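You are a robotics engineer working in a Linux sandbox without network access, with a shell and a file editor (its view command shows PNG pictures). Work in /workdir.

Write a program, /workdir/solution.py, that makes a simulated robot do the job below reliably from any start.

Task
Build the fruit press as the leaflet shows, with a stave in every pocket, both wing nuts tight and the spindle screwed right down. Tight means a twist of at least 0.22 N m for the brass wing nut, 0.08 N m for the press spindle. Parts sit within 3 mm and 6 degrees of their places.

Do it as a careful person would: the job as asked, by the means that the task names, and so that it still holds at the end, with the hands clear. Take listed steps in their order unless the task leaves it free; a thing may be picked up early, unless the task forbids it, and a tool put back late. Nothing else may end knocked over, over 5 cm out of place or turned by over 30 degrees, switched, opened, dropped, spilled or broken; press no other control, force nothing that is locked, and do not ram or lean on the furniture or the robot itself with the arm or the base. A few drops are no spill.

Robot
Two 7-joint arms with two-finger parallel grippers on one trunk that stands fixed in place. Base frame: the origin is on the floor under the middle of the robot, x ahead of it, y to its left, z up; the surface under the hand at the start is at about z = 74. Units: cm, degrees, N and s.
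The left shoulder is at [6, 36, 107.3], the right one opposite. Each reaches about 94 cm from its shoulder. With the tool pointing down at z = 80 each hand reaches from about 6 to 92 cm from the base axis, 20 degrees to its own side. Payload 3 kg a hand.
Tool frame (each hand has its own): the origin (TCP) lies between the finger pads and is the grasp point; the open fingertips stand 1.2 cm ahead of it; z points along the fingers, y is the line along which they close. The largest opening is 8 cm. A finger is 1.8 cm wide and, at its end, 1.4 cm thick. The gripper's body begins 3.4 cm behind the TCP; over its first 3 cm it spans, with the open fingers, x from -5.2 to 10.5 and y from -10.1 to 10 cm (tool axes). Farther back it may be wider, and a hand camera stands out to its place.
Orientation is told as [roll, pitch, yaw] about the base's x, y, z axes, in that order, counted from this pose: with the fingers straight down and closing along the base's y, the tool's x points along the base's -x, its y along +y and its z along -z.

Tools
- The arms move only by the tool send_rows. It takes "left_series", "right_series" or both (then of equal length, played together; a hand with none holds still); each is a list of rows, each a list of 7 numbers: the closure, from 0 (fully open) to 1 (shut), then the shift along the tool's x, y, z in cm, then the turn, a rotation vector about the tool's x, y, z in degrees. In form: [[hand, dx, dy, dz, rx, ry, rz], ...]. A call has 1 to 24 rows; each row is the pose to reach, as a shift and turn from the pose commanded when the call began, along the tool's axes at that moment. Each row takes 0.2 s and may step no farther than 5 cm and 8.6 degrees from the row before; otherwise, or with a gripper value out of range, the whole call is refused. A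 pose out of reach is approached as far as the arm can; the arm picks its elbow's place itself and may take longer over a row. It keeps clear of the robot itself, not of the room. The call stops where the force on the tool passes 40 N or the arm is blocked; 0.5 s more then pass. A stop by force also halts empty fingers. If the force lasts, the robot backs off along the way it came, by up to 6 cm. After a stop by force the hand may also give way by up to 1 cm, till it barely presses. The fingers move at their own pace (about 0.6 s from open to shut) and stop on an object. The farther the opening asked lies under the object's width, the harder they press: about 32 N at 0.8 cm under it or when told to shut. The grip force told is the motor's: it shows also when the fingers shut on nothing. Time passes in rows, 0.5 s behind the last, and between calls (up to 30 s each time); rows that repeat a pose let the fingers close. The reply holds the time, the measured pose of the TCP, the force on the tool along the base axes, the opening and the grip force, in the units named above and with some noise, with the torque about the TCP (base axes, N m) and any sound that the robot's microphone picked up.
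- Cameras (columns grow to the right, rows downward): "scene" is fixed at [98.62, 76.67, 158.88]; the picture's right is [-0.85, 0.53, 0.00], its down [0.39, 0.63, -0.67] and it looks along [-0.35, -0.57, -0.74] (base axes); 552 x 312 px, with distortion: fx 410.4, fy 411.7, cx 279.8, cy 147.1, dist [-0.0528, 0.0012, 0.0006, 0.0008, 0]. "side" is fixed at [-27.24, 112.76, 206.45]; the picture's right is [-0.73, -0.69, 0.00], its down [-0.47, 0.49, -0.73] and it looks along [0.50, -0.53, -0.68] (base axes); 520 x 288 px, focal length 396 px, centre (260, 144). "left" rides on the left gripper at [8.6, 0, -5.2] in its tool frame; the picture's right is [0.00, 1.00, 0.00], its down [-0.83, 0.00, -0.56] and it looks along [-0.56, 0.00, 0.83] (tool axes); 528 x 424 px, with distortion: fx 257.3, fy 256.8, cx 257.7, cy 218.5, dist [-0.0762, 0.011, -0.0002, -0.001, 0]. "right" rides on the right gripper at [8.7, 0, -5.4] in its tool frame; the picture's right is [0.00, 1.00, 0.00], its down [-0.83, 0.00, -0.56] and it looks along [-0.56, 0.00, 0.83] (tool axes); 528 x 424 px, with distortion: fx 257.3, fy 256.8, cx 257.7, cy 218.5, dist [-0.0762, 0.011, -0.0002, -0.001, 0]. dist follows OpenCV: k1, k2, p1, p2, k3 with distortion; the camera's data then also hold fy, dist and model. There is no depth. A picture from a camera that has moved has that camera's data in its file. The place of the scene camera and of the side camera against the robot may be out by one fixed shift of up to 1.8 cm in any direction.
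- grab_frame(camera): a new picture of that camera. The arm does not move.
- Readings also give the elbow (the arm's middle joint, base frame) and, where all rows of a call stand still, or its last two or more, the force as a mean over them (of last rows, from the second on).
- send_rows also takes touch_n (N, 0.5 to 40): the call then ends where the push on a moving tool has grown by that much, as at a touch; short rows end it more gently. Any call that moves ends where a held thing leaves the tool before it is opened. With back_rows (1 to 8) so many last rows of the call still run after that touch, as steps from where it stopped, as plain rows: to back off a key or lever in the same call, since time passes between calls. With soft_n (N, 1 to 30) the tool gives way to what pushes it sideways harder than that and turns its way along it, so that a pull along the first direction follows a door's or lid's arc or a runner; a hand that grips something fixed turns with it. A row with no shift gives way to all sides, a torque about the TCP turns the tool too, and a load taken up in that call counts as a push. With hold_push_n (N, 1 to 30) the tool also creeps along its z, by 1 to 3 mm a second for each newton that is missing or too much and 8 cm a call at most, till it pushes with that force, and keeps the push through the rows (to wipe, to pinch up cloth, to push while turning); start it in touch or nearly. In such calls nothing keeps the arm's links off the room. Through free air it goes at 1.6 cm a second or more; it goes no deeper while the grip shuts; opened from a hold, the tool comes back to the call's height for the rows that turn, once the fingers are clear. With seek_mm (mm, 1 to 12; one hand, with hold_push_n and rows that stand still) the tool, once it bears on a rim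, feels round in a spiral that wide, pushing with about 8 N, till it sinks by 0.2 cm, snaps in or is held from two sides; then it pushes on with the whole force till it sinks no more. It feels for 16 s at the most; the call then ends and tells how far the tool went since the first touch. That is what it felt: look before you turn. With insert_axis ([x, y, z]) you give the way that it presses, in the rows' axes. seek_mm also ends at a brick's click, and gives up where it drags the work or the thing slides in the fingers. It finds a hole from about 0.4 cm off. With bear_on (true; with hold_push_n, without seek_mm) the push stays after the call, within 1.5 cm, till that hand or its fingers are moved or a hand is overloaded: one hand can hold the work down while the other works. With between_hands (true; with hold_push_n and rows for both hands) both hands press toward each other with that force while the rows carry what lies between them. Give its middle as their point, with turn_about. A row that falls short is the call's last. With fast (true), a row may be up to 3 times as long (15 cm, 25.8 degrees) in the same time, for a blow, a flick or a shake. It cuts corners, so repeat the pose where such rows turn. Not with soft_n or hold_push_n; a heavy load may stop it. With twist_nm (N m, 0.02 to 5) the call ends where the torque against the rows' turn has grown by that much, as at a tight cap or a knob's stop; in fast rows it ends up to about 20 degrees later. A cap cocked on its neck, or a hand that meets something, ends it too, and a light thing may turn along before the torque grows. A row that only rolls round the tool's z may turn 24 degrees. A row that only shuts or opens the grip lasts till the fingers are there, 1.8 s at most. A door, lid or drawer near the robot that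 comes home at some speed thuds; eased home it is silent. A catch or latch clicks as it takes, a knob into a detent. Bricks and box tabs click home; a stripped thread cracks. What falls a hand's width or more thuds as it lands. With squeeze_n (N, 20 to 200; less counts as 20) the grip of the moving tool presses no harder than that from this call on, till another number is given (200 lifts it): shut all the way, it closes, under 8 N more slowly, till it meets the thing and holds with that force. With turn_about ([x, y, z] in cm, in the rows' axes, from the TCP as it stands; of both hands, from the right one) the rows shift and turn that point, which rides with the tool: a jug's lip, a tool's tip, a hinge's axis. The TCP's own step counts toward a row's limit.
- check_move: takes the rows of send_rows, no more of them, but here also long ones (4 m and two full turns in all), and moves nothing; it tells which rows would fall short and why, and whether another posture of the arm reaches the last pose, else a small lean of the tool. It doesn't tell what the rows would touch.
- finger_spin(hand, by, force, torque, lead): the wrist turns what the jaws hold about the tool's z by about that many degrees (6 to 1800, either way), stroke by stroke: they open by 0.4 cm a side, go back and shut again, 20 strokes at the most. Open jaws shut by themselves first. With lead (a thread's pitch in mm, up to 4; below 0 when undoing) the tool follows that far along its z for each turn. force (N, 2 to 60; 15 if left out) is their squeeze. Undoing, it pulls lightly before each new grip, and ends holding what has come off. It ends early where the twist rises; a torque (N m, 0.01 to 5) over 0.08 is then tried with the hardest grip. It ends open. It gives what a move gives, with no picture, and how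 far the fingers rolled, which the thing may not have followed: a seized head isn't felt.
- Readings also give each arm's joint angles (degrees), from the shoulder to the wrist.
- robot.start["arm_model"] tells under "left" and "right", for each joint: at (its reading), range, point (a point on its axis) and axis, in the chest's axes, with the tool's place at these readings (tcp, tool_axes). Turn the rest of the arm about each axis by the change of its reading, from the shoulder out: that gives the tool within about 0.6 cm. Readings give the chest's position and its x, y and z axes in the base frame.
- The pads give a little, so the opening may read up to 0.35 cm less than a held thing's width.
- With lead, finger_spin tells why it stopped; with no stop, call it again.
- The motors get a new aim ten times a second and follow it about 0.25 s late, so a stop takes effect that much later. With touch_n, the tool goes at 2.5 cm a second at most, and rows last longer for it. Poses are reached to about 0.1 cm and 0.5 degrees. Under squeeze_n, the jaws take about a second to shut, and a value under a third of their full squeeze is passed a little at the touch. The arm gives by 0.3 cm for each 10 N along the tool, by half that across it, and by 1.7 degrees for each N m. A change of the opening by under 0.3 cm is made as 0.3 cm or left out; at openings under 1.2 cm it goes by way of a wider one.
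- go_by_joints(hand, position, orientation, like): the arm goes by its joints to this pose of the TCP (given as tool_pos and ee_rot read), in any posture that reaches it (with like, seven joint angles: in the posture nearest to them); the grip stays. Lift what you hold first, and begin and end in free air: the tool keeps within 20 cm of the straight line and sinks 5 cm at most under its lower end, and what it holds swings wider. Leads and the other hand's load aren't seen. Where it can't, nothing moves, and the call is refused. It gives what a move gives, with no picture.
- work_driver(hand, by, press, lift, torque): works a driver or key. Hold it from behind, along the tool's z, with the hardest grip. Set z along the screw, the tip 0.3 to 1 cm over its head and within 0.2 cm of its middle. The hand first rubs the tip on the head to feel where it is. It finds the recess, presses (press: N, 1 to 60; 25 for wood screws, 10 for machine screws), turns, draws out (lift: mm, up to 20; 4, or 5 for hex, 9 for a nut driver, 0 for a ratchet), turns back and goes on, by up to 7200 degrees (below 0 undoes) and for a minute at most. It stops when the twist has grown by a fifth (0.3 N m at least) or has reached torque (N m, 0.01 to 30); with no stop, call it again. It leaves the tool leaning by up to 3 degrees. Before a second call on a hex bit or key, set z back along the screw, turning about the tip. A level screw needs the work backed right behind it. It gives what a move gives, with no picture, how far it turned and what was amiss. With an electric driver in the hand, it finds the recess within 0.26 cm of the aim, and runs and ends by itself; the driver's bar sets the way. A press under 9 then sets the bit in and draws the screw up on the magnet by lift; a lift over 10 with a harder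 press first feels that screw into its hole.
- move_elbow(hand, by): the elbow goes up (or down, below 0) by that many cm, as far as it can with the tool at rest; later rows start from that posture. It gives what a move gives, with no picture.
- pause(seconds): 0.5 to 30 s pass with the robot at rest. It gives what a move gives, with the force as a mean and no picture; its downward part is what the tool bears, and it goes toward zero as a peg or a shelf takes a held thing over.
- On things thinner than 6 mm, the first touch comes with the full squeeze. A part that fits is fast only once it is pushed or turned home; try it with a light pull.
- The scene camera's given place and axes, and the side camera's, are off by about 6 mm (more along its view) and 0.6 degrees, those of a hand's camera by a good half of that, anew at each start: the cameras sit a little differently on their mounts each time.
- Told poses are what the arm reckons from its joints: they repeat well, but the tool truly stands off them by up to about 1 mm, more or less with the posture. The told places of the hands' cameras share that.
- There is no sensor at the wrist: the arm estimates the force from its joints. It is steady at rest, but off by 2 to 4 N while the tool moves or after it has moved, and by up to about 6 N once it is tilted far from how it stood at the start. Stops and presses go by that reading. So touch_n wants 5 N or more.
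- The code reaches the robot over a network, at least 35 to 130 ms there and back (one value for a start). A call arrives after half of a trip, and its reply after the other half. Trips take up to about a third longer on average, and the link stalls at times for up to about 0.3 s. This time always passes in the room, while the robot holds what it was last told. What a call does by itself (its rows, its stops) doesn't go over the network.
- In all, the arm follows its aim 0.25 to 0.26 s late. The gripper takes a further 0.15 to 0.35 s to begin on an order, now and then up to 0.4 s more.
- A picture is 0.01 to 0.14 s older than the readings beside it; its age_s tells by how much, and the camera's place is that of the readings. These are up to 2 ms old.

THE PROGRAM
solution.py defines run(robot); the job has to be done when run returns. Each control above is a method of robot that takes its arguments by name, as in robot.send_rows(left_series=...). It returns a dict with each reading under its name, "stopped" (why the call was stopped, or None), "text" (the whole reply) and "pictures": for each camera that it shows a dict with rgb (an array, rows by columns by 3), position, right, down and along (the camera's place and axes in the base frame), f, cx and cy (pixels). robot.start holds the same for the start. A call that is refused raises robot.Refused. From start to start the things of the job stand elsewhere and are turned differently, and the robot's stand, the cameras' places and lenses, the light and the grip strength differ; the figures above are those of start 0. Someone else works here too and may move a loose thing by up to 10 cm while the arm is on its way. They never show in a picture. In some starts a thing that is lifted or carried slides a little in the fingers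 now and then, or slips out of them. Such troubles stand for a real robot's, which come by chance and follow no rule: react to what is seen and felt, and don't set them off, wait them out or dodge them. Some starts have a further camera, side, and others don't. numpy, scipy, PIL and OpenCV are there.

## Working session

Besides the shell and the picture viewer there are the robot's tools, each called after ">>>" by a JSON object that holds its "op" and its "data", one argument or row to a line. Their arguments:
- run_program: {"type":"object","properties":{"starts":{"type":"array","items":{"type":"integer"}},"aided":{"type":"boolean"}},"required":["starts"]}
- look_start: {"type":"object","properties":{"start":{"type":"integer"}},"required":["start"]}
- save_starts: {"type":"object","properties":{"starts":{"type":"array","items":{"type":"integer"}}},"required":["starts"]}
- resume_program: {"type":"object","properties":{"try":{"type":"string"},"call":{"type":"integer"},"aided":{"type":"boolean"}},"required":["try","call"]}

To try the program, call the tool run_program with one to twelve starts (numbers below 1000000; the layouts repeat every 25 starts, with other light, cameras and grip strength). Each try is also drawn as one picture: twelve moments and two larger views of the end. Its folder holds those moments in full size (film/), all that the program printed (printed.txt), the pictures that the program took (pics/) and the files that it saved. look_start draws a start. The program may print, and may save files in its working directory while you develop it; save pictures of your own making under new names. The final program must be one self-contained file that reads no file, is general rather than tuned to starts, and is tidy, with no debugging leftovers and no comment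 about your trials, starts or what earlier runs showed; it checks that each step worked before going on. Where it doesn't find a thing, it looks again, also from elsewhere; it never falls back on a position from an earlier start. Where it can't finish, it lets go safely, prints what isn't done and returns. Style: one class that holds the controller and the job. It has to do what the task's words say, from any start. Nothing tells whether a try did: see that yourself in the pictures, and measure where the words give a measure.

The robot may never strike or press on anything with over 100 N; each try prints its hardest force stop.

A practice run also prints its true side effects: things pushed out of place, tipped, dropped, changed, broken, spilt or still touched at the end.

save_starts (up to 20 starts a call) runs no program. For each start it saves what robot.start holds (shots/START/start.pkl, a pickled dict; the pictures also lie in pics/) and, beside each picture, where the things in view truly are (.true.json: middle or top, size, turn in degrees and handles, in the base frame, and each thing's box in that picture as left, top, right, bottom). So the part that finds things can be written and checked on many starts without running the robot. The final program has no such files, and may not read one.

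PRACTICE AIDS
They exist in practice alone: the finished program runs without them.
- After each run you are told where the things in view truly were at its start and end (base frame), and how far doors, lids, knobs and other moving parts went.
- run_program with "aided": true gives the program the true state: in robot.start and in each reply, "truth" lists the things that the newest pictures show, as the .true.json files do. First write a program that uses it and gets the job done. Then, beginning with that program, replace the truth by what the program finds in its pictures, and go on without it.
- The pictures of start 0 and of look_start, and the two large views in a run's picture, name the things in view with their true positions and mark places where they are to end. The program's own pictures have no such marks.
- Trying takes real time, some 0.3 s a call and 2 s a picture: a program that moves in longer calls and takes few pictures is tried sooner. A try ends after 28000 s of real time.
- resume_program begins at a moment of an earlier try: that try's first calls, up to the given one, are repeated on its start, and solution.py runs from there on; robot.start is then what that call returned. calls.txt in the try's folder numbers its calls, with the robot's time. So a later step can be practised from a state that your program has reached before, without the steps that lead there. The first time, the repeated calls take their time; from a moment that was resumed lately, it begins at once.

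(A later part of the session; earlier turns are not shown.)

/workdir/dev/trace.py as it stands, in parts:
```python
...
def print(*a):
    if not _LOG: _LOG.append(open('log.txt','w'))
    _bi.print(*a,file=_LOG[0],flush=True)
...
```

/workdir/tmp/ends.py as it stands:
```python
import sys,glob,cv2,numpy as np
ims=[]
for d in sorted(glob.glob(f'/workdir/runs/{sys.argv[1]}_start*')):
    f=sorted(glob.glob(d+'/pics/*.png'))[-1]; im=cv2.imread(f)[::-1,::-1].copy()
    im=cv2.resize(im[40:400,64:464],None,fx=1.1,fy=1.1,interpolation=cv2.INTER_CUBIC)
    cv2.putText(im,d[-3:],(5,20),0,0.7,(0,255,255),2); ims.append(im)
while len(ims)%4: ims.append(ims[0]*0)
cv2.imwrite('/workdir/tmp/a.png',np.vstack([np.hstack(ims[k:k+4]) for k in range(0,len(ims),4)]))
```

View /workdir/tmp/b.png

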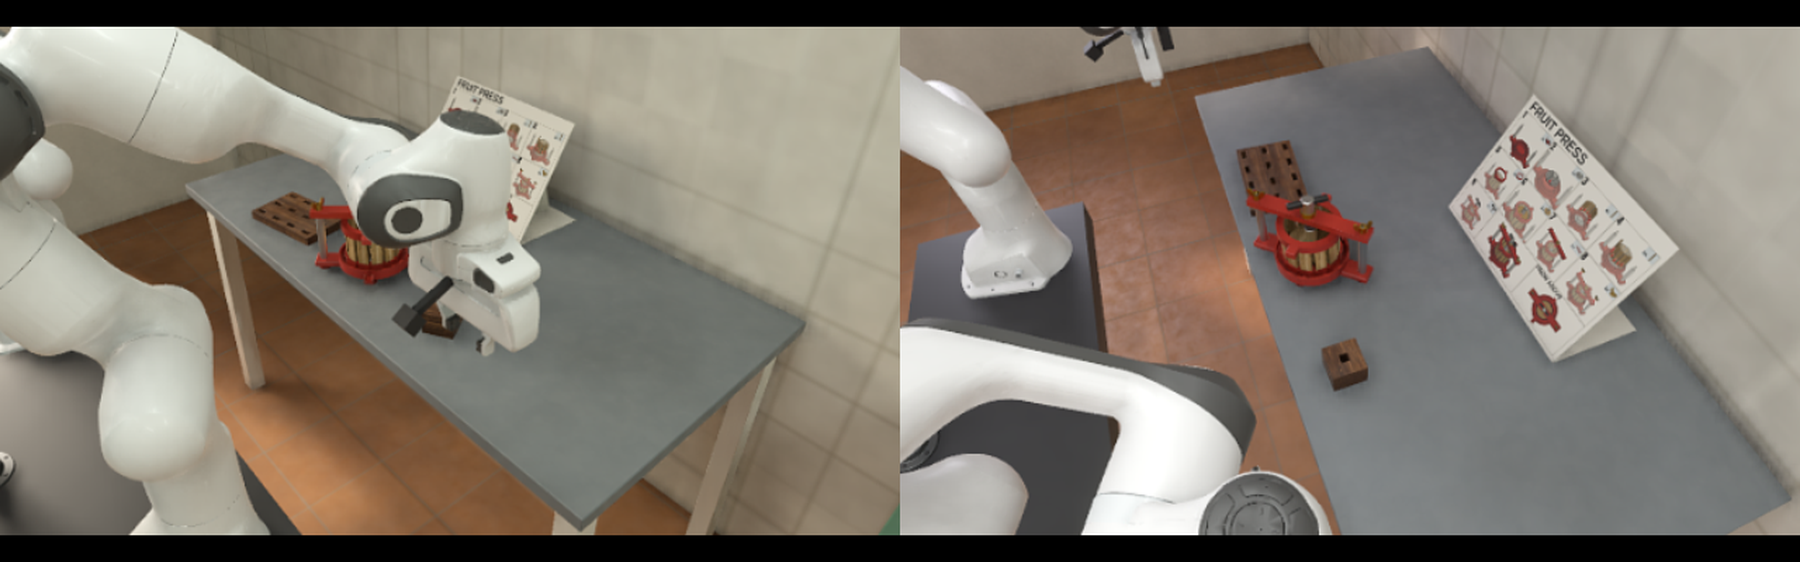

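>>> {"op": "run_program", "data": {
  "starts": [276,277,278,279,280,281,282,283,284,285,286,287]
}}

```text
start 276: the program ran to its end; ended at 1532 s after 928 calls; force stops 0; side effects: none; picture: runs/080_start276/film.png
truly, at the start (base frame, cm): press pan middle [76.0, 16.2, 81.7], turned 172.0 degrees; drain plate middle [82.6, 38.7, 75.3], turned 58.0 degrees; beech stave middle [56.8, 51.6, 79.0], turned -84.0 degrees; beech stave middle [57.3, 46.2, 79.0], turned -84.0 degrees; beech stave middle [57.9, 40.8, 79.0], turned -84.0 degrees; beech stave middle [58.5, 35.5, 79.0], turned -84.0 degrees; beech stave middle [61.8, 52.1, 79.0], turned -84.0 degrees; beech stave middle [62.3, 46.7, 79.0], turned -84.0 degrees; beech stave middle [62.9, 41.3, 79.0], turned -84.0 degrees; beech stave middle [63.4, 36.0, 79.0], turned -84.0 degrees; beech stave middle [66.7, 52.6, 79.0], turned -84.0 degrees; beech stave middle [67.3, 47.2, 79.0], turned -84.0 degrees; beech stave middle [67.9, 41.9, 79.0], turned -84.0 degrees; beech stave middle [68.4, 36.5, 79.0], turned -84.0 degrees; red hoop middle [86.7, -17.6, 74.8], turned 12.0 degrees; pressure plate middle [77.6, 61.4, 76.7], turned -75.0 degrees
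truly, at the end (base frame, cm): press pan middle [66.6, 10.4, 81.7], turned 133.0 degrees; drain plate middle [65.8, 9.7, 78.3], turned 23.0 degrees; beech stave middle [63.2, 14.2, 81.5], turned -152.0 degrees; beech stave middle [65.9, 14.8, 81.5], turned -2.0 degrees; beech stave middle [68.5, 14.0, 81.5], turned -32.0 degrees; beech stave middle [70.3, 12.1, 81.5], turned -62.0 degrees; beech stave middle [70.9, 9.4, 81.5], turned -92.0 degrees; beech stave middle [70.2, 6.9, 81.5], turned -122.0 degrees; beech stave middle [68.2, 5.0, 81.5], turned -152.0 degrees; beech stave middle [65.6, 4.4, 81.5], turned -2.0 degrees; beech stave middle [63.0, 5.2, 81.5], turned -32.0 degrees; beech stave middle [61.1, 7.1, 81.5], turned -62.0 degrees; beech stave middle [60.5, 9.7, 81.5], turned -92.0 degrees; beech stave middle [61.2, 12.4, 81.5], turned -122.0 degrees; red hoop middle [65.8, 9.7, 85.4], turned 134.0 degrees; pressure plate middle [65.8, 9.6, 82.3], turned -17.0 degrees
The drain is in place.
The stave 1 is in place.
The stave 2 is in place.
The stave 3 is in place.
The stave 4 is in place.
The stave 5 is in place.
The stave 6 is in place.
The stave 7 is in place.
The stave 8 is in place.
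The stave 9 is in place.
The stave 10 is in place.
The stave 11 is in place.
Trouble: the stave 12 slipped out of the fingers.
The stave 12 is in place.
The hoop is in place.
Trouble: the plate is not where it was seen.
The plate is in place.
The beam is in place.
The first nut holds a twist of 0.81 N m.
The first nut is in place.
The second nut holds a twist of 0.72 N m.
The second nut is in place.
Trouble: the spindle slipped out of the fingers.
The spindle holds a twist of 1.27 N m.
The spindle is in place.
The press is built.

start 277: the program ran to its end; ended at 1516 s after 920 calls; force stops 0; side effects: none; picture: runs/080_start277/film.png
truly, at the start (base frame, cm): press pan middle [73.9, 14.1, 81.7], turned 104.0 degrees; drain plate middle [74.4, 41.5, 75.3], turned -178.0 degrees; beech stave middle [51.7, 51.4, 79.0], turned -90.0 degrees; beech stave middle [51.7, 46.0, 79.0], turned -90.0 degrees; beech stave middle [51.7, 40.6, 79.0], turned -90.0 degrees; beech stave middle [51.7, 35.2, 79.0], turned -90.0 degrees; beech stave middle [56.7, 51.4, 79.0], turned -90.0 degrees; beech stave middle [56.7, 46.0, 79.0], turned -90.0 degrees; beech stave middle [56.7, 40.6, 79.0], turned -90.0 degrees; beech stave middle [56.7, 35.2, 79.0], turned -90.0 degrees; beech stave middle [61.7, 51.4, 79.0], turned -90.0 degrees; beech stave middle [61.7, 46.0, 79.0], turned -90.0 degrees; beech stave middle [61.7, 40.6, 79.0], turned -90.0 degrees; beech stave middle [61.7, 35.2, 79.0], turned -90.0 degrees; red hoop middle [80.0, -16.4, 74.8], turned 141.0 degrees; pressure plate middle [86.9, 50.2, 76.7], turned 20.0 degrees
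truly, at the end (base frame, cm): press pan middle [61.8, 10.9, 81.7], turned 134.0 degrees; drain plate middle [61.0, 10.1, 78.3], turned 151.0 degrees; beech stave middle [58.4, 14.7, 81.5], turned -151.0 degrees; beech stave middle [61.0, 15.3, 81.5], turned -1.0 degrees; beech stave middle [63.6, 14.6, 81.5], turned -31.0 degrees; beech stave middle [65.5, 12.7, 81.5], turned -61.0 degrees; beech stave middle [66.2, 10.0, 81.5], turned -91.0 degrees; beech stave middle [65.4, 7.4, 81.5], turned -121.0 degrees; beech stave middle [63.5, 5.5, 81.5], turned -151.0 degrees; beech stave middle [60.8, 4.8, 81.5], turned -1.0 degrees; beech stave middle [58.2, 5.6, 81.5], turned -31.0 degrees; beech stave middle [56.4, 7.6, 81.5], turned -61.0 degrees; beech stave middle [55.7, 10.2, 81.5], turned -91.0 degrees; beech stave middle [56.4, 12.8, 81.5], turned -121.0 degrees; red hoop middle [61.1, 10.1, 85.4], turned 133.0 degrees; pressure plate middle [60.9, 10.1, 82.3], turned -76.0 degrees
The drain is in place.
The stave 1 is in place.
The stave 2 is in place.
The stave 3 is in place.
The stave 4 is in place.
The stave 5 is in place.
The stave 6 is in place.
The stave 7 is in place.
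The stave 8 is in place.
The stave 9 is in place.
The stave 10 is in place.
The stave 11 is in place.
The stave 12 is in place.
Trouble: the hoop slipped out of the fingers.
The hoop is in place.
The plate is in place.
The beam is in place.
The first nut holds a twist of 0.83 N m.
The first nut is in place.
Trouble: the second nut slipped out of the fingers.
The second nut holds a twist of 0.93 N m.
The second nut is in place.
The spindle holds a twist of 1.34 N m.
The spindle is in place.
The press is built.

start 278: the program ran to its end; ended at 1422 s after 890 calls; force stops 0; side effects: none; picture: runs/080_start278/film.png
truly, at the start (base frame, cm): press pan middle [60.8, -0.5, 81.7], turned 81.0 degrees; drain plate middle [79.1, 25.4, 75.3], turned -111.0 degrees; beech stave middle [49.7, 34.8, 79.0], turned -83.0 degrees; beech stave middle [50.4, 29.5, 79.0], turned -83.0 degrees; beech stave middle [51.0, 24.1, 79.0], turned -83.0 degrees; beech stave middle [51.7, 18.7, 79.0], turned -83.0 degrees; beech stave middle [54.7, 35.4, 79.0], turned -83.0 degrees; beech stave middle [55.3, 30.1, 79.0], turned -83.0 degrees; beech stave middle [56.0, 24.7, 79.0], turned -83.0 degrees; beech stave middle [56.6, 19.4, 79.0], turned -83.0 degrees; beech stave middle [59.6, 36.0, 79.0], turned -83.0 degrees; beech stave middle [60.3, 30.7, 79.0], turned -83.0 degrees; beech stave middle [61.0, 25.3, 79.0], turned -83.0 degrees; beech stave middle [61.6, 20.0, 79.0], turned -83.0 degrees; red hoop middle [78.4, -31.1, 74.8], turned 85.0 degrees; pressure plate middle [76.4, 42.8, 76.7], turned 64.0 degrees
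truly, at the end (base frame, cm): press pan middle [60.8, -0.5, 81.7], turned 81.0 degrees; drain plate middle [59.7, -0.3, 78.3], turned -105.0 degrees; beech stave middle [61.8, 4.5, 81.5], turned -24.0 degrees; beech stave middle [63.9, 2.8, 81.5], turned -54.0 degrees; beech stave middle [64.8, 0.2, 81.5], turned -84.0 degrees; beech stave middle [64.4, -2.4, 81.5], turned -114.0 degrees; beech stave middle [62.7, -4.6, 81.5], turned -144.0 degrees; beech stave middle [60.2, -5.5, 81.5], turned 6.0 degrees; beech stave middle [57.4, -5.1, 81.5], turned -24.0 degrees; beech stave middle [55.3, -3.4, 81.5], turned -55.0 degrees; beech stave middle [54.4, -0.9, 81.5], turned -84.0 degrees; beech stave middle [54.8, 1.8, 81.5], turned -114.0 degrees; beech stave middle [56.5, 4.0, 81.5], turned -144.0 degrees; beech stave middle [59.1, 4.9, 81.5], turned 6.0 degrees; red hoop middle [59.6, -0.3, 85.4], turned -100.0 degrees; pressure plate middle [59.7, -0.3, 82.3], turned 40.0 degrees
The drain is in place.
The stave 1 is in place.
The stave 2 is in place.
The stave 3 is in place.
The stave 4 is in place.
The stave 5 is in place.
The stave 6 is in place.
The stave 7 is in place.
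The stave 8 is in place.
The stave 9 is in place.
The stave 10 is in place.
The stave 11 is in place.
The stave 12 is in place.
The hoop is in place.
The plate is in place.
The beam is in place.
The first nut holds a twist of 0.88 N m.
The first nut is in place.
Trouble: the second nut slipped out of the fingers.
The second nut holds a twist of 0.73 N m.
The second nut is in place.
The spindle holds a twist of 1.14 N m.
The spindle is in place.
The press is built.

start 279: the program ran to its end; ended at 1390 s after 858 calls; force stops 0; side effects: none; picture: runs/080_start279/film.png
truly, at the start (base frame, cm): press pan middle [71.3, 1.3, 81.7], turned -97.0 degrees; drain plate middle [75.0, 23.9, 75.3], turned -19.0 degrees; beech stave middle [53.3, 41.1, 79.0], turned -88.0 degrees; beech stave middle [53.5, 35.8, 79.0], turned -88.0 degrees; beech stave middle [53.7, 30.4, 79.0], turned -88.0 degrees; beech stave middle [53.9, 25.0, 79.0], turned -88.0 degrees; beech stave middle [58.3, 41.3, 79.0], turned -88.0 degrees; beech stave middle [58.5, 35.9, 79.0], turned -88.0 degrees; beech stave middle [58.7, 30.5, 79.0], turned -88.0 degrees; beech stave middle [58.9, 25.1, 79.0], turned -88.0 degrees; beech stave middle [63.3, 41.5, 79.0], turned -88.0 degrees; beech stave middle [63.5, 36.1, 79.0], turned -88.0 degrees; beech stave middle [63.7, 30.7, 79.0], turned -88.0 degrees; beech stave middle [63.9, 25.3, 79.0], turned -88.0 degrees; red hoop middle [73.1, -25.3, 74.8], turned 90.0 degrees; pressure plate middle [79.0, 44.4, 76.7], turned 33.0 degrees
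truly, at the end (base frame, cm): press pan middle [61.4, -0.2, 81.7], turned -94.0 degrees; drain plate middle [62.7, -0.4, 78.3], turned -23.0 degrees; beech stave middle [60.9, -5.3, 81.5], turned -19.0 degrees; beech stave middle [58.7, -3.8, 81.5], turned -49.0 degrees; beech stave middle [57.5, -1.3, 81.5], turned -79.0 degrees; beech stave middle [57.6, 1.4, 81.5], turned -109.0 degrees; beech stave middle [59.2, 3.6, 81.5], turned -139.0 degrees; beech stave middle [61.6, 4.8, 81.5], turned 11.0 degrees; beech stave middle [64.3, 4.6, 81.5], turned -19.0 degrees; beech stave middle [66.6, 3.1, 81.5], turned -49.0 degrees; beech stave middle [67.8, 0.7, 81.5], turned -79.0 degrees; beech stave middle [67.6, -2.0, 81.5], turned -109.0 degrees; beech stave middle [66.1, -4.3, 81.5], turned -139.0 degrees; beech stave middle [63.7, -5.5, 81.5], turned -169.0 degrees; red hoop middle [62.6, -0.4, 85.4], turned -94.0 degrees; pressure plate middle [62.7, -0.4, 82.3], turned 15.0 degrees
The drain is in place.
The stave 1 is in place.
The stave 2 is in place.
The stave 3 is in place.
The stave 4 is in place.
The stave 5 is in place.
The stave 6 is in place.
The stave 7 is in place.
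The stave 8 is in place.
The stave 9 is in place.
The stave 10 is in place.
The stave 11 is in place.
The stave 12 is in place.
Trouble: the hand met something above the hoop.
Trouble: the hoop is not where it was seen.
The hoop is in place.
The plate is in place.
The beam is in place.
The first nut holds a twist of 1.14 N m.
The first nut is in place.
The second nut holds a twist of 0.69 N m.
The second nut is in place.
The spindle holds a twist of 0.53 N m.
The spindle is in place.
The press is built.

start 280: the program ran to its end; ended at 1326 s after 789 calls; force stops 0; side effects: none; picture: runs/080_start280/film.png
truly, at the start (base frame, cm): press pan middle [50.7, 12.7, 81.7], turned -170.0 degrees; drain plate middle [68.1, 31.5, 75.3], turned 149.0 degrees; beech stave middle [41.9, 43.2, 79.0], turned -70.0 degrees; beech stave middle [43.8, 38.1, 79.0], turned -70.0 degrees; beech stave middle [45.6, 33.0, 79.0], turned -70.0 degrees; beech stave middle [47.4, 27.9, 79.0], turned -70.0 degrees; beech stave middle [46.6, 44.9, 79.0], turned -70.0 degrees; beech stave middle [48.5, 39.8, 79.0], turned -70.0 degrees; beech stave middle [50.3, 34.7, 79.0], turned -70.0 degrees; beech stave middle [52.1, 29.6, 79.0], turned -70.0 degrees; beech stave middle [51.3, 46.6, 79.0], turned -70.0 degrees; beech stave middle [53.2, 41.5, 79.0], turned -70.0 degrees; beech stave middle [55.0, 36.4, 79.0], turned -70.0 degrees; beech stave middle [56.8, 31.3, 79.0], turned -70.0 degrees; red hoop middle [63.1, -14.5, 74.8], turned 92.0 degrees; pressure plate middle [70.5, 45.4, 76.7], turned 161.0 degrees
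truly, at the end (base frame, cm): press pan middle [50.7, 12.6, 81.7], turned -169.0 degrees; drain plate middle [50.9, 11.5, 78.3], turned 160.0 degrees; beech stave middle [45.7, 11.9, 81.5], turned -95.0 degrees; beech stave middle [46.5, 14.4, 81.5], turned -124.0 degrees; beech stave middle [48.6, 16.2, 81.5], turned -154.0 degrees; beech stave middle [51.3, 16.7, 81.5], turned -4.0 degrees; beech stave middle [53.8, 15.8, 81.5], turned -34.0 degrees; beech stave middle [55.6, 13.8, 81.5], turned -64.0 degrees; beech stave middle [56.1, 11.1, 81.5], turned -94.0 degrees; beech stave middle [55.2, 8.5, 81.5], turned -124.0 degrees; beech stave middle [53.2, 6.8, 81.5], turned -154.0 degrees; beech stave middle [50.5, 6.3, 81.5], turned -4.0 degrees; beech stave middle [47.9, 7.2, 81.5], turned -34.0 degrees; beech stave middle [46.2, 9.2, 81.5], turned -64.0 degrees; red hoop middle [51.0, 11.4, 85.4], turned -169.0 degrees; pressure plate middle [50.9, 11.5, 82.3], turned 141.0 degrees
The drain is in place.
The stave 1 is in place.
The stave 2 is in place.
The stave 3 is in place.
The stave 4 is in place.
The stave 5 is in place.
The stave 6 is in place.
The stave 7 is in place.
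The stave 8 is in place.
The stave 9 is in place.
The stave 10 is in place.
The stave 11 is in place.
The stave 12 is in place.
The hoop is in place.
The plate is in place.
The beam is in place.
The first nut holds a twist of 0.87 N m.
The first nut is in place.
The second nut holds a twist of 0.70 N m.
The second nut is in place.
The spindle holds a twist of 1.22 N m.
The spindle is in place.
The press is built.

start 281: the program ran to its end; ended at 1427 s after 850 calls; force stops 0; side effects: none; picture: runs/080_start281/film.png
truly, at the start (base frame, cm): press pan middle [73.1, 3.0, 81.7], turned -173.0 degrees; drain plate middle [92.8, 23.5, 75.3], turned 108.0 degrees; beech stave middle [60.5, 43.3, 79.0], turned -99.0 degrees; beech stave middle [59.7, 38.0, 79.0], turned -99.0 degrees; beech stave middle [58.9, 32.7, 79.0], turned -99.0 degrees; beech stave middle [58.1, 27.3, 79.0], turned -99.0 degrees; beech stave middle [65.5, 42.6, 79.0], turned -99.0 degrees; beech stave middle [64.7, 37.2, 79.0], turned -99.0 degrees; beech stave middle [63.9, 31.9, 79.0], turned -99.0 degrees; beech stave middle [63.1, 26.6, 79.0], turned -99.0 degrees; beech stave middle [70.4, 41.8, 79.0], turned -99.0 degrees; beech stave middle [69.6, 36.5, 79.0], turned -99.0 degrees; beech stave middle [68.8, 31.2, 79.0], turned -99.0 degrees; beech stave middle [68.0, 25.8, 79.0], turned -99.0 degrees; red hoop middle [88.0, -27.2, 74.8], turned 41.0 degrees; pressure plate middle [89.3, 49.0, 76.7], turned -32.0 degrees
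truly, at the end (base frame, cm): press pan middle [65.9, 6.5, 81.7], turned 137.0 degrees; drain plate middle [65.2, 5.6, 78.3], turned 124.0 degrees; beech stave middle [62.3, 10.0, 81.5], turned -148.0 degrees; beech stave middle [64.9, 10.8, 81.5], turned 2.0 degrees; beech stave middle [67.5, 10.2, 81.5], turned -28.0 degrees; beech stave middle [69.5, 8.4, 81.5], turned -58.0 degrees; beech stave middle [70.4, 5.8, 81.5], turned -87.0 degrees; beech stave middle [69.7, 3.2, 81.5], turned -118.0 degrees; beech stave middle [67.9, 1.2, 81.5], turned -148.0 degrees; beech stave middle [65.3, 0.4, 81.5], turned 3.0 degrees; beech stave middle [62.7, 1.0, 81.5], turned -28.0 degrees; beech stave middle [60.7, 2.8, 81.5], turned -58.0 degrees; beech stave middle [59.9, 5.4, 81.5], turned -88.0 degrees; beech stave middle [60.5, 8.0, 81.5], turned -118.0 degrees; red hoop middle [65.0, 5.7, 85.4], turned 138.0 degrees; pressure plate middle [65.2, 5.5, 82.3], turned 32.0 degrees
Trouble: the drain slipped out of the fingers.
The drain is in place.
The stave 1 is in place.
The stave 2 is in place.
The stave 3 is in place.
The stave 4 is in place.
The stave 5 is in place.
The stave 6 is in place.
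The stave 7 is in place.
The stave 8 is in place.
The stave 9 is in place.
The stave 10 is in place.
The stave 11 is in place.
The stave 12 is in place.
The hoop is in place.
The plate is in place.
The beam is in place.
The first nut holds a twist of 0.70 N m.
The first nut is in place.
The second nut holds a twist of 0.74 N m.
The second nut is in place.
The spindle holds a twist of 0.51 N m.
The spindle is in place.
The press is built.

start 282: the program ran to its end; ended at 1438 s after 860 calls; force stops 0; side effects: none; picture: runs/080_start282/film.png
truly, at the start (base frame, cm): press pan middle [66.7, 11.0, 81.7], turned -3.0 degrees; drain plate middle [81.3, 40.0, 75.3], turned 168.0 degrees; beech stave middle [57.5, 52.8, 79.0], turned -108.0 degrees; beech stave middle [55.8, 47.7, 79.0], turned -108.0 degrees; beech stave middle [54.1, 42.6, 79.0], turned -108.0 degrees; beech stave middle [52.4, 37.4, 79.0], turned -108.0 degrees; beech stave middle [62.3, 51.2, 79.0], turned -108.0 degrees; beech stave middle [60.6, 46.1, 79.0], turned -108.0 degrees; beech stave middle [58.9, 41.0, 79.0], turned -108.0 degrees; beech stave middle [57.2, 35.9, 79.0], turned -108.0 degrees; beech stave middle [67.0, 49.7, 79.0], turned -108.0 degrees; beech stave middle [65.3, 44.5, 79.0], turned -108.0 degrees; beech stave middle [63.6, 39.4, 79.0], turned -108.0 degrees; beech stave middle [61.9, 34.3, 79.0], turned -108.0 degrees; red hoop middle [81.0, -9.2, 74.8], turned -80.0 degrees; pressure plate middle [73.1, 63.6, 76.7], turned -73.0 degrees
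truly, at the end (base frame, cm): press pan middle [60.3, 9.6, 81.7], turned -46.0 degrees; drain plate middle [61.2, 10.5, 78.3], turned 137.0 degrees; beech stave middle [63.8, 5.9, 81.5], turned -150.0 degrees; beech stave middle [61.1, 5.3, 81.5], turned -1.0 degrees; beech stave middle [58.6, 6.0, 81.5], turned -30.0 degrees; beech stave middle [56.6, 7.9, 81.5], turned -61.0 degrees; beech stave middle [56.0, 10.6, 81.5], turned -91.0 degrees; beech stave middle [56.7, 13.2, 81.5], turned -120.0 degrees; beech stave middle [58.6, 15.1, 81.5], turned -151.0 degrees; beech stave middle [61.3, 15.8, 81.5], turned -1.0 degrees; beech stave middle [63.9, 15.0, 81.5], turned -30.0 degrees; beech stave middle [65.7, 13.1, 81.5], turned -60.0 degrees; beech stave middle [66.5, 10.4, 81.5], turned -91.0 degrees; beech stave middle [65.7, 7.8, 81.5], turned -121.0 degrees; red hoop middle [61.2, 10.6, 85.4], turned -45.0 degrees; pressure plate middle [61.3, 10.4, 82.3], turned -134.0 degrees
The drain is in place.
The stave 1 is in place.
The stave 2 is in place.
The stave 3 is in place.
The stave 4 is in place.
The stave 5 is in place.
The stave 6 is in place.
The stave 7 is in place.
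The stave 8 is in place.
The stave 9 is in place.
The stave 10 is in place.
The stave 11 is in place.
The stave 12 is in place.
The hoop is in place.
The plate is in place.
The beam is in place.
The first nut holds a twist of 0.69 N m.
The first nut is in place.
The second nut holds a twist of 0.74 N m.
The second nut is in place.
The spindle holds a twist of 0.50 N m.
The spindle is in place.
The press is built.

start 283: the program ran to its end; ended at 1500 s after 899 calls; force stops 0; side effects: none; picture: runs/080_start283/film.png
truly, at the start (base frame, cm): press pan middle [79.1, 12.6, 81.7], turned -6.0 degrees; drain plate middle [76.2, 31.7, 75.3], turned -3.0 degrees; beech stave middle [57.4, 44.4, 79.0], turned -87.0 degrees; beech stave middle [57.7, 39.0, 79.0], turned -87.0 degrees; beech stave middle [58.0, 33.6, 79.0], turned -87.0 degrees; beech stave middle [58.2, 28.2, 79.0], turned -87.0 degrees; beech stave middle [62.4, 44.7, 79.0], turned -87.0 degrees; beech stave middle [62.7, 39.3, 79.0], turned -87.0 degrees; beech stave middle [62.9, 33.9, 79.0], turned -87.0 degrees; beech stave middle [63.2, 28.5, 79.0], turned -87.0 degrees; beech stave middle [67.4, 44.9, 79.0], turned -87.0 degrees; beech stave middle [67.7, 39.5, 79.0], turned -87.0 degrees; beech stave middle [67.9, 34.1, 79.0], turned -87.0 degrees; beech stave middle [68.2, 28.7, 79.0], turned -87.0 degrees; red hoop middle [79.8, -18.8, 74.8], turned -90.0 degrees; pressure plate middle [80.5, 44.4, 76.7], turned 5.0 degrees
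truly, at the end (base frame, cm): press pan middle [63.0, 11.3, 81.7], turned -44.0 degrees; drain plate middle [63.9, 12.1, 78.3], turned 73.0 degrees; beech stave middle [66.6, 7.6, 81.5], turned -149.0 degrees; beech stave middle [64.0, 6.9, 81.5], turned 1.0 degrees; beech stave middle [61.3, 7.6, 81.5], turned -29.0 degrees; beech stave middle [59.4, 9.4, 81.5], turned -59.0 degrees; beech stave middle [58.6, 12.1, 81.5], turned -89.0 degrees; beech stave middle [59.3, 14.7, 81.5], turned -119.0 degrees; beech stave middle [61.2, 16.6, 81.5], turned -149.0 degrees; beech stave middle [63.8, 17.3, 81.5], turned 1.0 degrees; beech stave middle [66.5, 16.7, 81.5], turned -29.0 degrees; beech stave middle [68.4, 14.8, 81.5], turned -59.0 degrees; beech stave middle [69.1, 12.2, 81.5], turned -89.0 degrees; beech stave middle [68.5, 9.6, 81.5], turned -119.0 degrees; red hoop middle [63.8, 12.2, 85.4], turned -44.0 degrees; pressure plate middle [63.9, 12.1, 82.3], turned -24.0 degrees
Trouble: the drain slipped out of the fingers.
The drain is in place.
The stave 1 is in place.
The stave 2 is in place.
The stave 3 is in place.
The stave 4 is in place.
The stave 5 is in place.
The stave 6 is in place.
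The stave 7 is in place.
The stave 8 is in place.
The stave 9 is in place.
The stave 10 is in place.
The stave 11 is in place.
The stave 12 is in place.
The hoop is in place.
The plate is in place.
The beam is in place.
The first nut holds a twist of 0.70 N m.
The first nut is in place.
The second nut holds a twist of 1.01 N m.
The second nut is in place.
The spindle holds a twist of 1.50 N m.
The spindle is in place.
The press is built.

start 284: the program ran to its end; ended at 1409 s after 900 calls; force stops 0; side effects: none; picture: runs/080_start284/film.png
truly, at the start (base frame, cm): press pan middle [61.9, -0.5, 81.7], turned -33.0 degrees; drain plate middle [78.7, 22.9, 75.3], turned -98.0 degrees; beech stave middle [51.0, 41.9, 79.0], turned -91.0 degrees; beech stave middle [50.9, 36.5, 79.0], turned -91.0 degrees; beech stave middle [50.8, 31.1, 79.0], turned -91.0 degrees; beech stave middle [50.7, 25.7, 79.0], turned -91.0 degrees; beech stave middle [56.0, 41.9, 79.0], turned -91.0 degrees; beech stave middle [55.9, 36.5, 79.0], turned -91.0 degrees; beech stave middle [55.8, 31.1, 79.0], turned -91.0 degrees; beech stave middle [55.7, 25.7, 79.0], turned -91.0 degrees; beech stave middle [61.0, 41.8, 79.0], turned -91.0 degrees; beech stave middle [60.9, 36.4, 79.0], turned -91.0 degrees; beech stave middle [60.8, 31.0, 79.0], turned -91.0 degrees; beech stave middle [60.7, 25.6, 79.0], turned -91.0 degrees; red hoop middle [76.5, -27.6, 74.8], turned -127.0 degrees; pressure plate middle [80.2, 39.4, 76.7], turned 139.0 degrees
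truly, at the end (base frame, cm): press pan middle [61.9, -0.6, 81.7], turned -33.0 degrees; drain plate middle [62.5, 0.4, 78.3], turned -102.0 degrees; beech stave middle [66.0, -3.5, 81.5], turned -138.0 degrees; beech stave middle [63.7, -4.7, 81.5], turned 12.0 degrees; beech stave middle [60.9, -4.6, 81.5], turned -17.0 degrees; beech stave middle [58.6, -3.2, 81.5], turned -48.0 degrees; beech stave middle [57.4, -0.7, 81.5], turned -78.0 degrees; beech stave middle [57.5, 2.0, 81.5], turned -108.0 degrees; beech stave middle [59.0, 4.3, 81.5], turned -138.0 degrees; beech stave middle [61.4, 5.5, 81.5], turned -167.0 degrees; beech stave middle [64.1, 5.4, 81.5], turned -18.0 degrees; beech stave middle [66.4, 4.0, 81.5], turned -48.0 degrees; beech stave middle [67.6, 1.5, 81.5], turned -78.0 degrees; beech stave middle [67.5, -1.2, 81.5], turned -108.0 degrees; red hoop middle [62.5, 0.4, 85.4], turned 147.0 degrees; pressure plate middle [62.5, 0.4, 82.3], turned 107.0 degrees
Trouble: the fingers missed the drain.
The drain is in place.
The stave 1 is in place.
The stave 2 is in place.
The stave 3 is in place.
The stave 4 is in place.
The stave 5 is in place.
The stave 6 is in place.
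The stave 7 is in place.
The stave 8 is in place.
The stave 9 is in place.
The stave 10 is in place.
The stave 11 is in place.
The stave 12 is in place.
The hoop is in place.
The plate is in place.
The beam is in place.
The first nut holds a twist of 0.81 N m.
The first nut is in place.
The second nut holds a twist of 0.98 N m.
The second nut is in place.
The spindle holds a twist of 0.60 N m.
The spindle is in place.
The press is built.

start 285: the program ran to its end; ended at 1427 s after 869 calls; force stops 0; side effects: none; picture: runs/080_start285/film.png
truly, at the start (base frame, cm): press pan middle [80.3, 1.7, 81.7], turned -106.0 degrees; drain plate middle [83.2, 35.5, 75.3], turned -53.0 degrees; beech stave middle [59.6, 45.6, 79.0], turned -80.0 degrees; beech stave middle [60.5, 40.3, 79.0], turned -80.0 degrees; beech stave middle [61.5, 35.0, 79.0], turned -80.0 degrees; beech stave middle [62.4, 29.7, 79.0], turned -80.0 degrees; beech stave middle [64.5, 46.5, 79.0], turned -80.0 degrees; beech stave middle [65.4, 41.2, 79.0], turned -80.0 degrees; beech stave middle [66.4, 35.9, 79.0], turned -80.0 degrees; beech stave middle [67.3, 30.6, 79.0], turned -80.0 degrees; beech stave middle [69.4, 47.4, 79.0], turned -80.0 degrees; beech stave middle [70.4, 42.1, 79.0], turned -80.0 degrees; beech stave middle [71.3, 36.7, 79.0], turned -80.0 degrees; beech stave middle [72.2, 31.4, 79.0], turned -80.0 degrees; red hoop middle [84.8, -23.9, 74.8], turned -89.0 degrees; pressure plate middle [88.6, 50.1, 76.7], turned 11.0 degrees
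truly, at the end (base frame, cm): press pan middle [64.1, 3.0, 81.7], turned -61.0 degrees; drain plate middle [65.2, 3.7, 78.3], turned -25.0 degrees; beech stave middle [66.4, -1.5, 81.5], turned -166.0 degrees; beech stave middle [63.7, -1.4, 81.5], turned -16.0 degrees; beech stave middle [61.4, 0.0, 81.5], turned -46.0 degrees; beech stave middle [60.1, 2.3, 81.5], turned -76.0 degrees; beech stave middle [60.1, 5.1, 81.5], turned -106.0 degrees; beech stave middle [61.5, 7.4, 81.5], turned -136.0 degrees; beech stave middle [63.9, 8.7, 81.5], turned 13.0 degrees; beech stave middle [66.6, 8.6, 81.5], turned -17.0 degrees; beech stave middle [69.0, 7.2, 81.5], turned -46.0 degrees; beech stave middle [70.3, 4.9, 81.5], turned -76.0 degrees; beech stave middle [70.2, 2.1, 81.5], turned -107.0 degrees; beech stave middle [68.8, -0.2, 81.5], turned -136.0 degrees; red hoop middle [65.3, 3.7, 85.4], turned -61.0 degrees; pressure plate middle [65.2, 3.6, 82.3], turned 69.0 degrees
The drain is in place.
The stave 1 is in place.
The stave 2 is in place.
The stave 3 is in place.
The stave 4 is in place.
The stave 5 is in place.
The stave 6 is in place.
The stave 7 is in place.
The stave 8 is in place.
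The stave 9 is in place.
The stave 10 is in place.
The stave 11 is in place.
The stave 12 is in place.
The hoop is in place.
The plate is in place.
The beam is in place.
The first nut holds a twist of 0.88 N m.
The first nut is in place.
The second nut holds a twist of 0.70 N m.
The second nut is in place.
The spindle holds a twist of 0.45 N m.
The spindle is in place.
The press is built.

start 286: the program ran to its end; ended at 1578 s after 965 calls; force stops 0; side effects: none; picture: runs/080_start286/film.png
truly, at the start (base frame, cm): press pan middle [79.6, 11.2, 81.7], turned 3.0 degrees; drain plate middle [92.3, 35.0, 75.3], turned -69.0 degrees; beech stave middle [64.7, 44.2, 79.0], turned -82.0 degrees; beech stave middle [65.5, 38.9, 79.0], turned -82.0 degrees; beech stave middle [66.2, 33.5, 79.0], turned -82.0 degrees; beech stave middle [66.9, 28.1, 79.0], turned -82.0 degrees; beech stave middle [69.7, 44.9, 79.0], turned -82.0 degrees; beech stave middle [70.4, 39.5, 79.0], turned -82.0 degrees; beech stave middle [71.1, 34.2, 79.0], turned -82.0 degrees; beech stave middle [71.9, 28.8, 79.0], turned -82.0 degrees; beech stave middle [74.6, 45.5, 79.0], turned -82.0 degrees; beech stave middle [75.4, 40.2, 79.0], turned -82.0 degrees; beech stave middle [76.1, 34.8, 79.0], turned -82.0 degrees; beech stave middle [76.8, 29.5, 79.0], turned -82.0 degrees; red hoop middle [91.2, -16.2, 74.8], turned -120.0 degrees; pressure plate middle [91.5, 60.5, 76.7], turned 133.0 degrees
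truly, at the end (base frame, cm): press pan middle [66.7, 6.6, 81.7], turned -58.0 degrees; drain plate middle [67.8, 7.3, 78.3], turned -7.0 degrees; beech stave middle [69.2, 2.3, 81.5], turned -163.0 degrees; beech stave middle [66.5, 2.2, 81.5], turned -13.0 degrees; beech stave middle [64.1, 3.5, 81.5], turned -43.0 degrees; beech stave middle [62.7, 5.8, 81.5], turned -73.0 degrees; beech stave middle [62.5, 8.5, 81.5], turned -103.0 degrees; beech stave middle [63.8, 10.8, 81.5], turned -133.0 degrees; beech stave middle [66.1, 12.3, 81.5], turned 17.0 degrees; beech stave middle [68.9, 12.4, 81.5], turned -13.0 degrees; beech stave middle [71.3, 11.1, 81.5], turned -43.0 degrees; beech stave middle [72.7, 8.8, 81.5], turned -73.0 degrees; beech stave middle [72.8, 6.1, 81.5], turned -103.0 degrees; beech stave middle [71.5, 3.7, 81.5], turned -133.0 degrees; red hoop middle [67.7, 7.4, 85.4], turned -57.0 degrees; pressure plate middle [67.8, 7.2, 82.3], turned 165.0 degrees
The drain is in place.
The stave 1 is in place.
The stave 2 is in place.
The stave 3 is in place.
The stave 4 is in place.
The stave 5 is in place.
The stave 6 is in place.
The stave 7 is in place.
The stave 8 is in place.
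The stave 9 is in place.
The stave 10 is in place.
The stave 11 is in place.
The stave 12 is in place.
The hoop is in place.
The plate is in place.
The beam is in place.
The first nut holds a twist of 0.79 N m.
The first nut is in place.
The second nut holds a twist of 0.69 N m.
The second nut is in place.
The spindle holds a twist of 0.54 N m.
The spindle is in place.
The press is built.

start 287: the program ran to its end; ended at 1416 s after 847 calls; force stops 0; side effects: none; picture: runs/080_start287/film.png
truly, at the start (base frame, cm): press pan middle [72.3, 15.6, 81.7], turned 92.0 degrees; drain plate middle [89.1, 27.4, 75.3], turned 89.0 degrees; beech stave middle [60.2, 52.2, 79.0], turned -77.0 degrees; beech stave middle [61.4, 46.9, 79.0], turned -77.0 degrees; beech stave middle [62.6, 41.6, 79.0], turned -77.0 degrees; beech stave middle [63.8, 36.4, 79.0], turned -77.0 degrees; beech stave middle [65.1, 53.3, 79.0], turned -77.0 degrees; beech stave middle [66.3, 48.0, 79.0], turned -77.0 degrees; beech stave middle [67.5, 42.7, 79.0], turned -77.0 degrees; beech stave middle [68.7, 37.5, 79.0], turned -77.0 degrees; beech stave middle [70.0, 54.4, 79.0], turned -77.0 degrees; beech stave middle [71.2, 49.1, 79.0], turned -77.0 degrees; beech stave middle [72.4, 43.9, 79.0], turned -77.0 degrees; beech stave middle [73.6, 38.6, 79.0], turned -77.0 degrees; red hoop middle [80.6, -11.7, 74.8], turned 146.0 degrees; pressure plate middle [90.3, 49.9, 76.7], turned 36.0 degrees
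truly, at the end (base frame, cm): press pan middle [63.8, 9.3, 81.7], turned 120.0 degrees; drain plate middle [62.8, 8.7, 78.3], turned 179.0 degrees; beech stave middle [61.4, 13.8, 81.5], turned 15.0 degrees; beech stave middle [64.0, 13.8, 81.5], turned -15.0 degrees; beech stave middle [66.4, 12.4, 81.5], turned -45.0 degrees; beech stave middle [67.8, 10.1, 81.5], turned -75.0 degrees; beech stave middle [67.8, 7.4, 81.5], turned -105.0 degrees; beech stave middle [66.4, 5.1, 81.5], turned -135.0 degrees; beech stave middle [64.1, 3.7, 81.5], turned 15.0 degrees; beech stave middle [61.4, 3.7, 81.5], turned -15.0 degrees; beech stave middle [59.0, 5.1, 81.5], turned -45.0 degrees; beech stave middle [57.7, 7.4, 81.5], turned -74.0 degrees; beech stave middle [57.6, 10.1, 81.5], turned -105.0 degrees; beech stave middle [59.0, 12.4, 81.5], turned -135.0 degrees; red hoop middle [62.7, 8.6, 85.4], turned 119.0 degrees; pressure plate middle [62.7, 8.8, 82.3], turned 23.0 degrees
The drain is in place.
The stave 1 is in place.
The stave 2 is in place.
The stave 3 is in place.
The stave 4 is in place.
The stave 5 is in place.
The stave 6 is in place.
The stave 7 is in place.
The stave 8 is in place.
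The stave 9 is in place.
The stave 10 is in place.
The stave 11 is in place.
The stave 12 is in place.
The hoop is in place.
Trouble: the plate slipped out of the fingers.
Trouble: the plate slipped out of the fingers.
The plate is in place.
The beam is in place.
The first nut holds a twist of 0.83 N m.
The first nut is in place.
The second nut holds a twist of 0.72 N m.
The second nut is in place.
The spindle holds a twist of 1.72 N m.
The spindle is in place.
The press is built.
```

```bash
cd /workdir && python3 tmp/ends.py 080 && python3 - <<'E'
from PIL import Image
import glob
fs=sorted(glob.glob('runs/079_start265/pics/*.png'))[-8:]
print(fs)
ims=[Image.open(f).convert('RGB') for f in fs]
o=Image.new('RGB',(4*528,2*424))
for k,i in enumerate(ims):o.paste(i,((k%4)*528,(k//4)*424))
o.resize((1760,707),Image.LANCZOS).save('tmp/b.png')
E
```

```text
['runs/079_start265/pics/640_right.png', 'runs/079_start265/pics/743_left.png', 'runs/079_start265/pics/747_right.png', 'runs/079_start265/pics/762_right.png', 'runs/079_start265/pics/771_right.png', 'runs/079_start265/pics/785_left.png', 'runs/079_start265/pics/884_left.png', 'runs/079_start265/pics/887_left.png']
```

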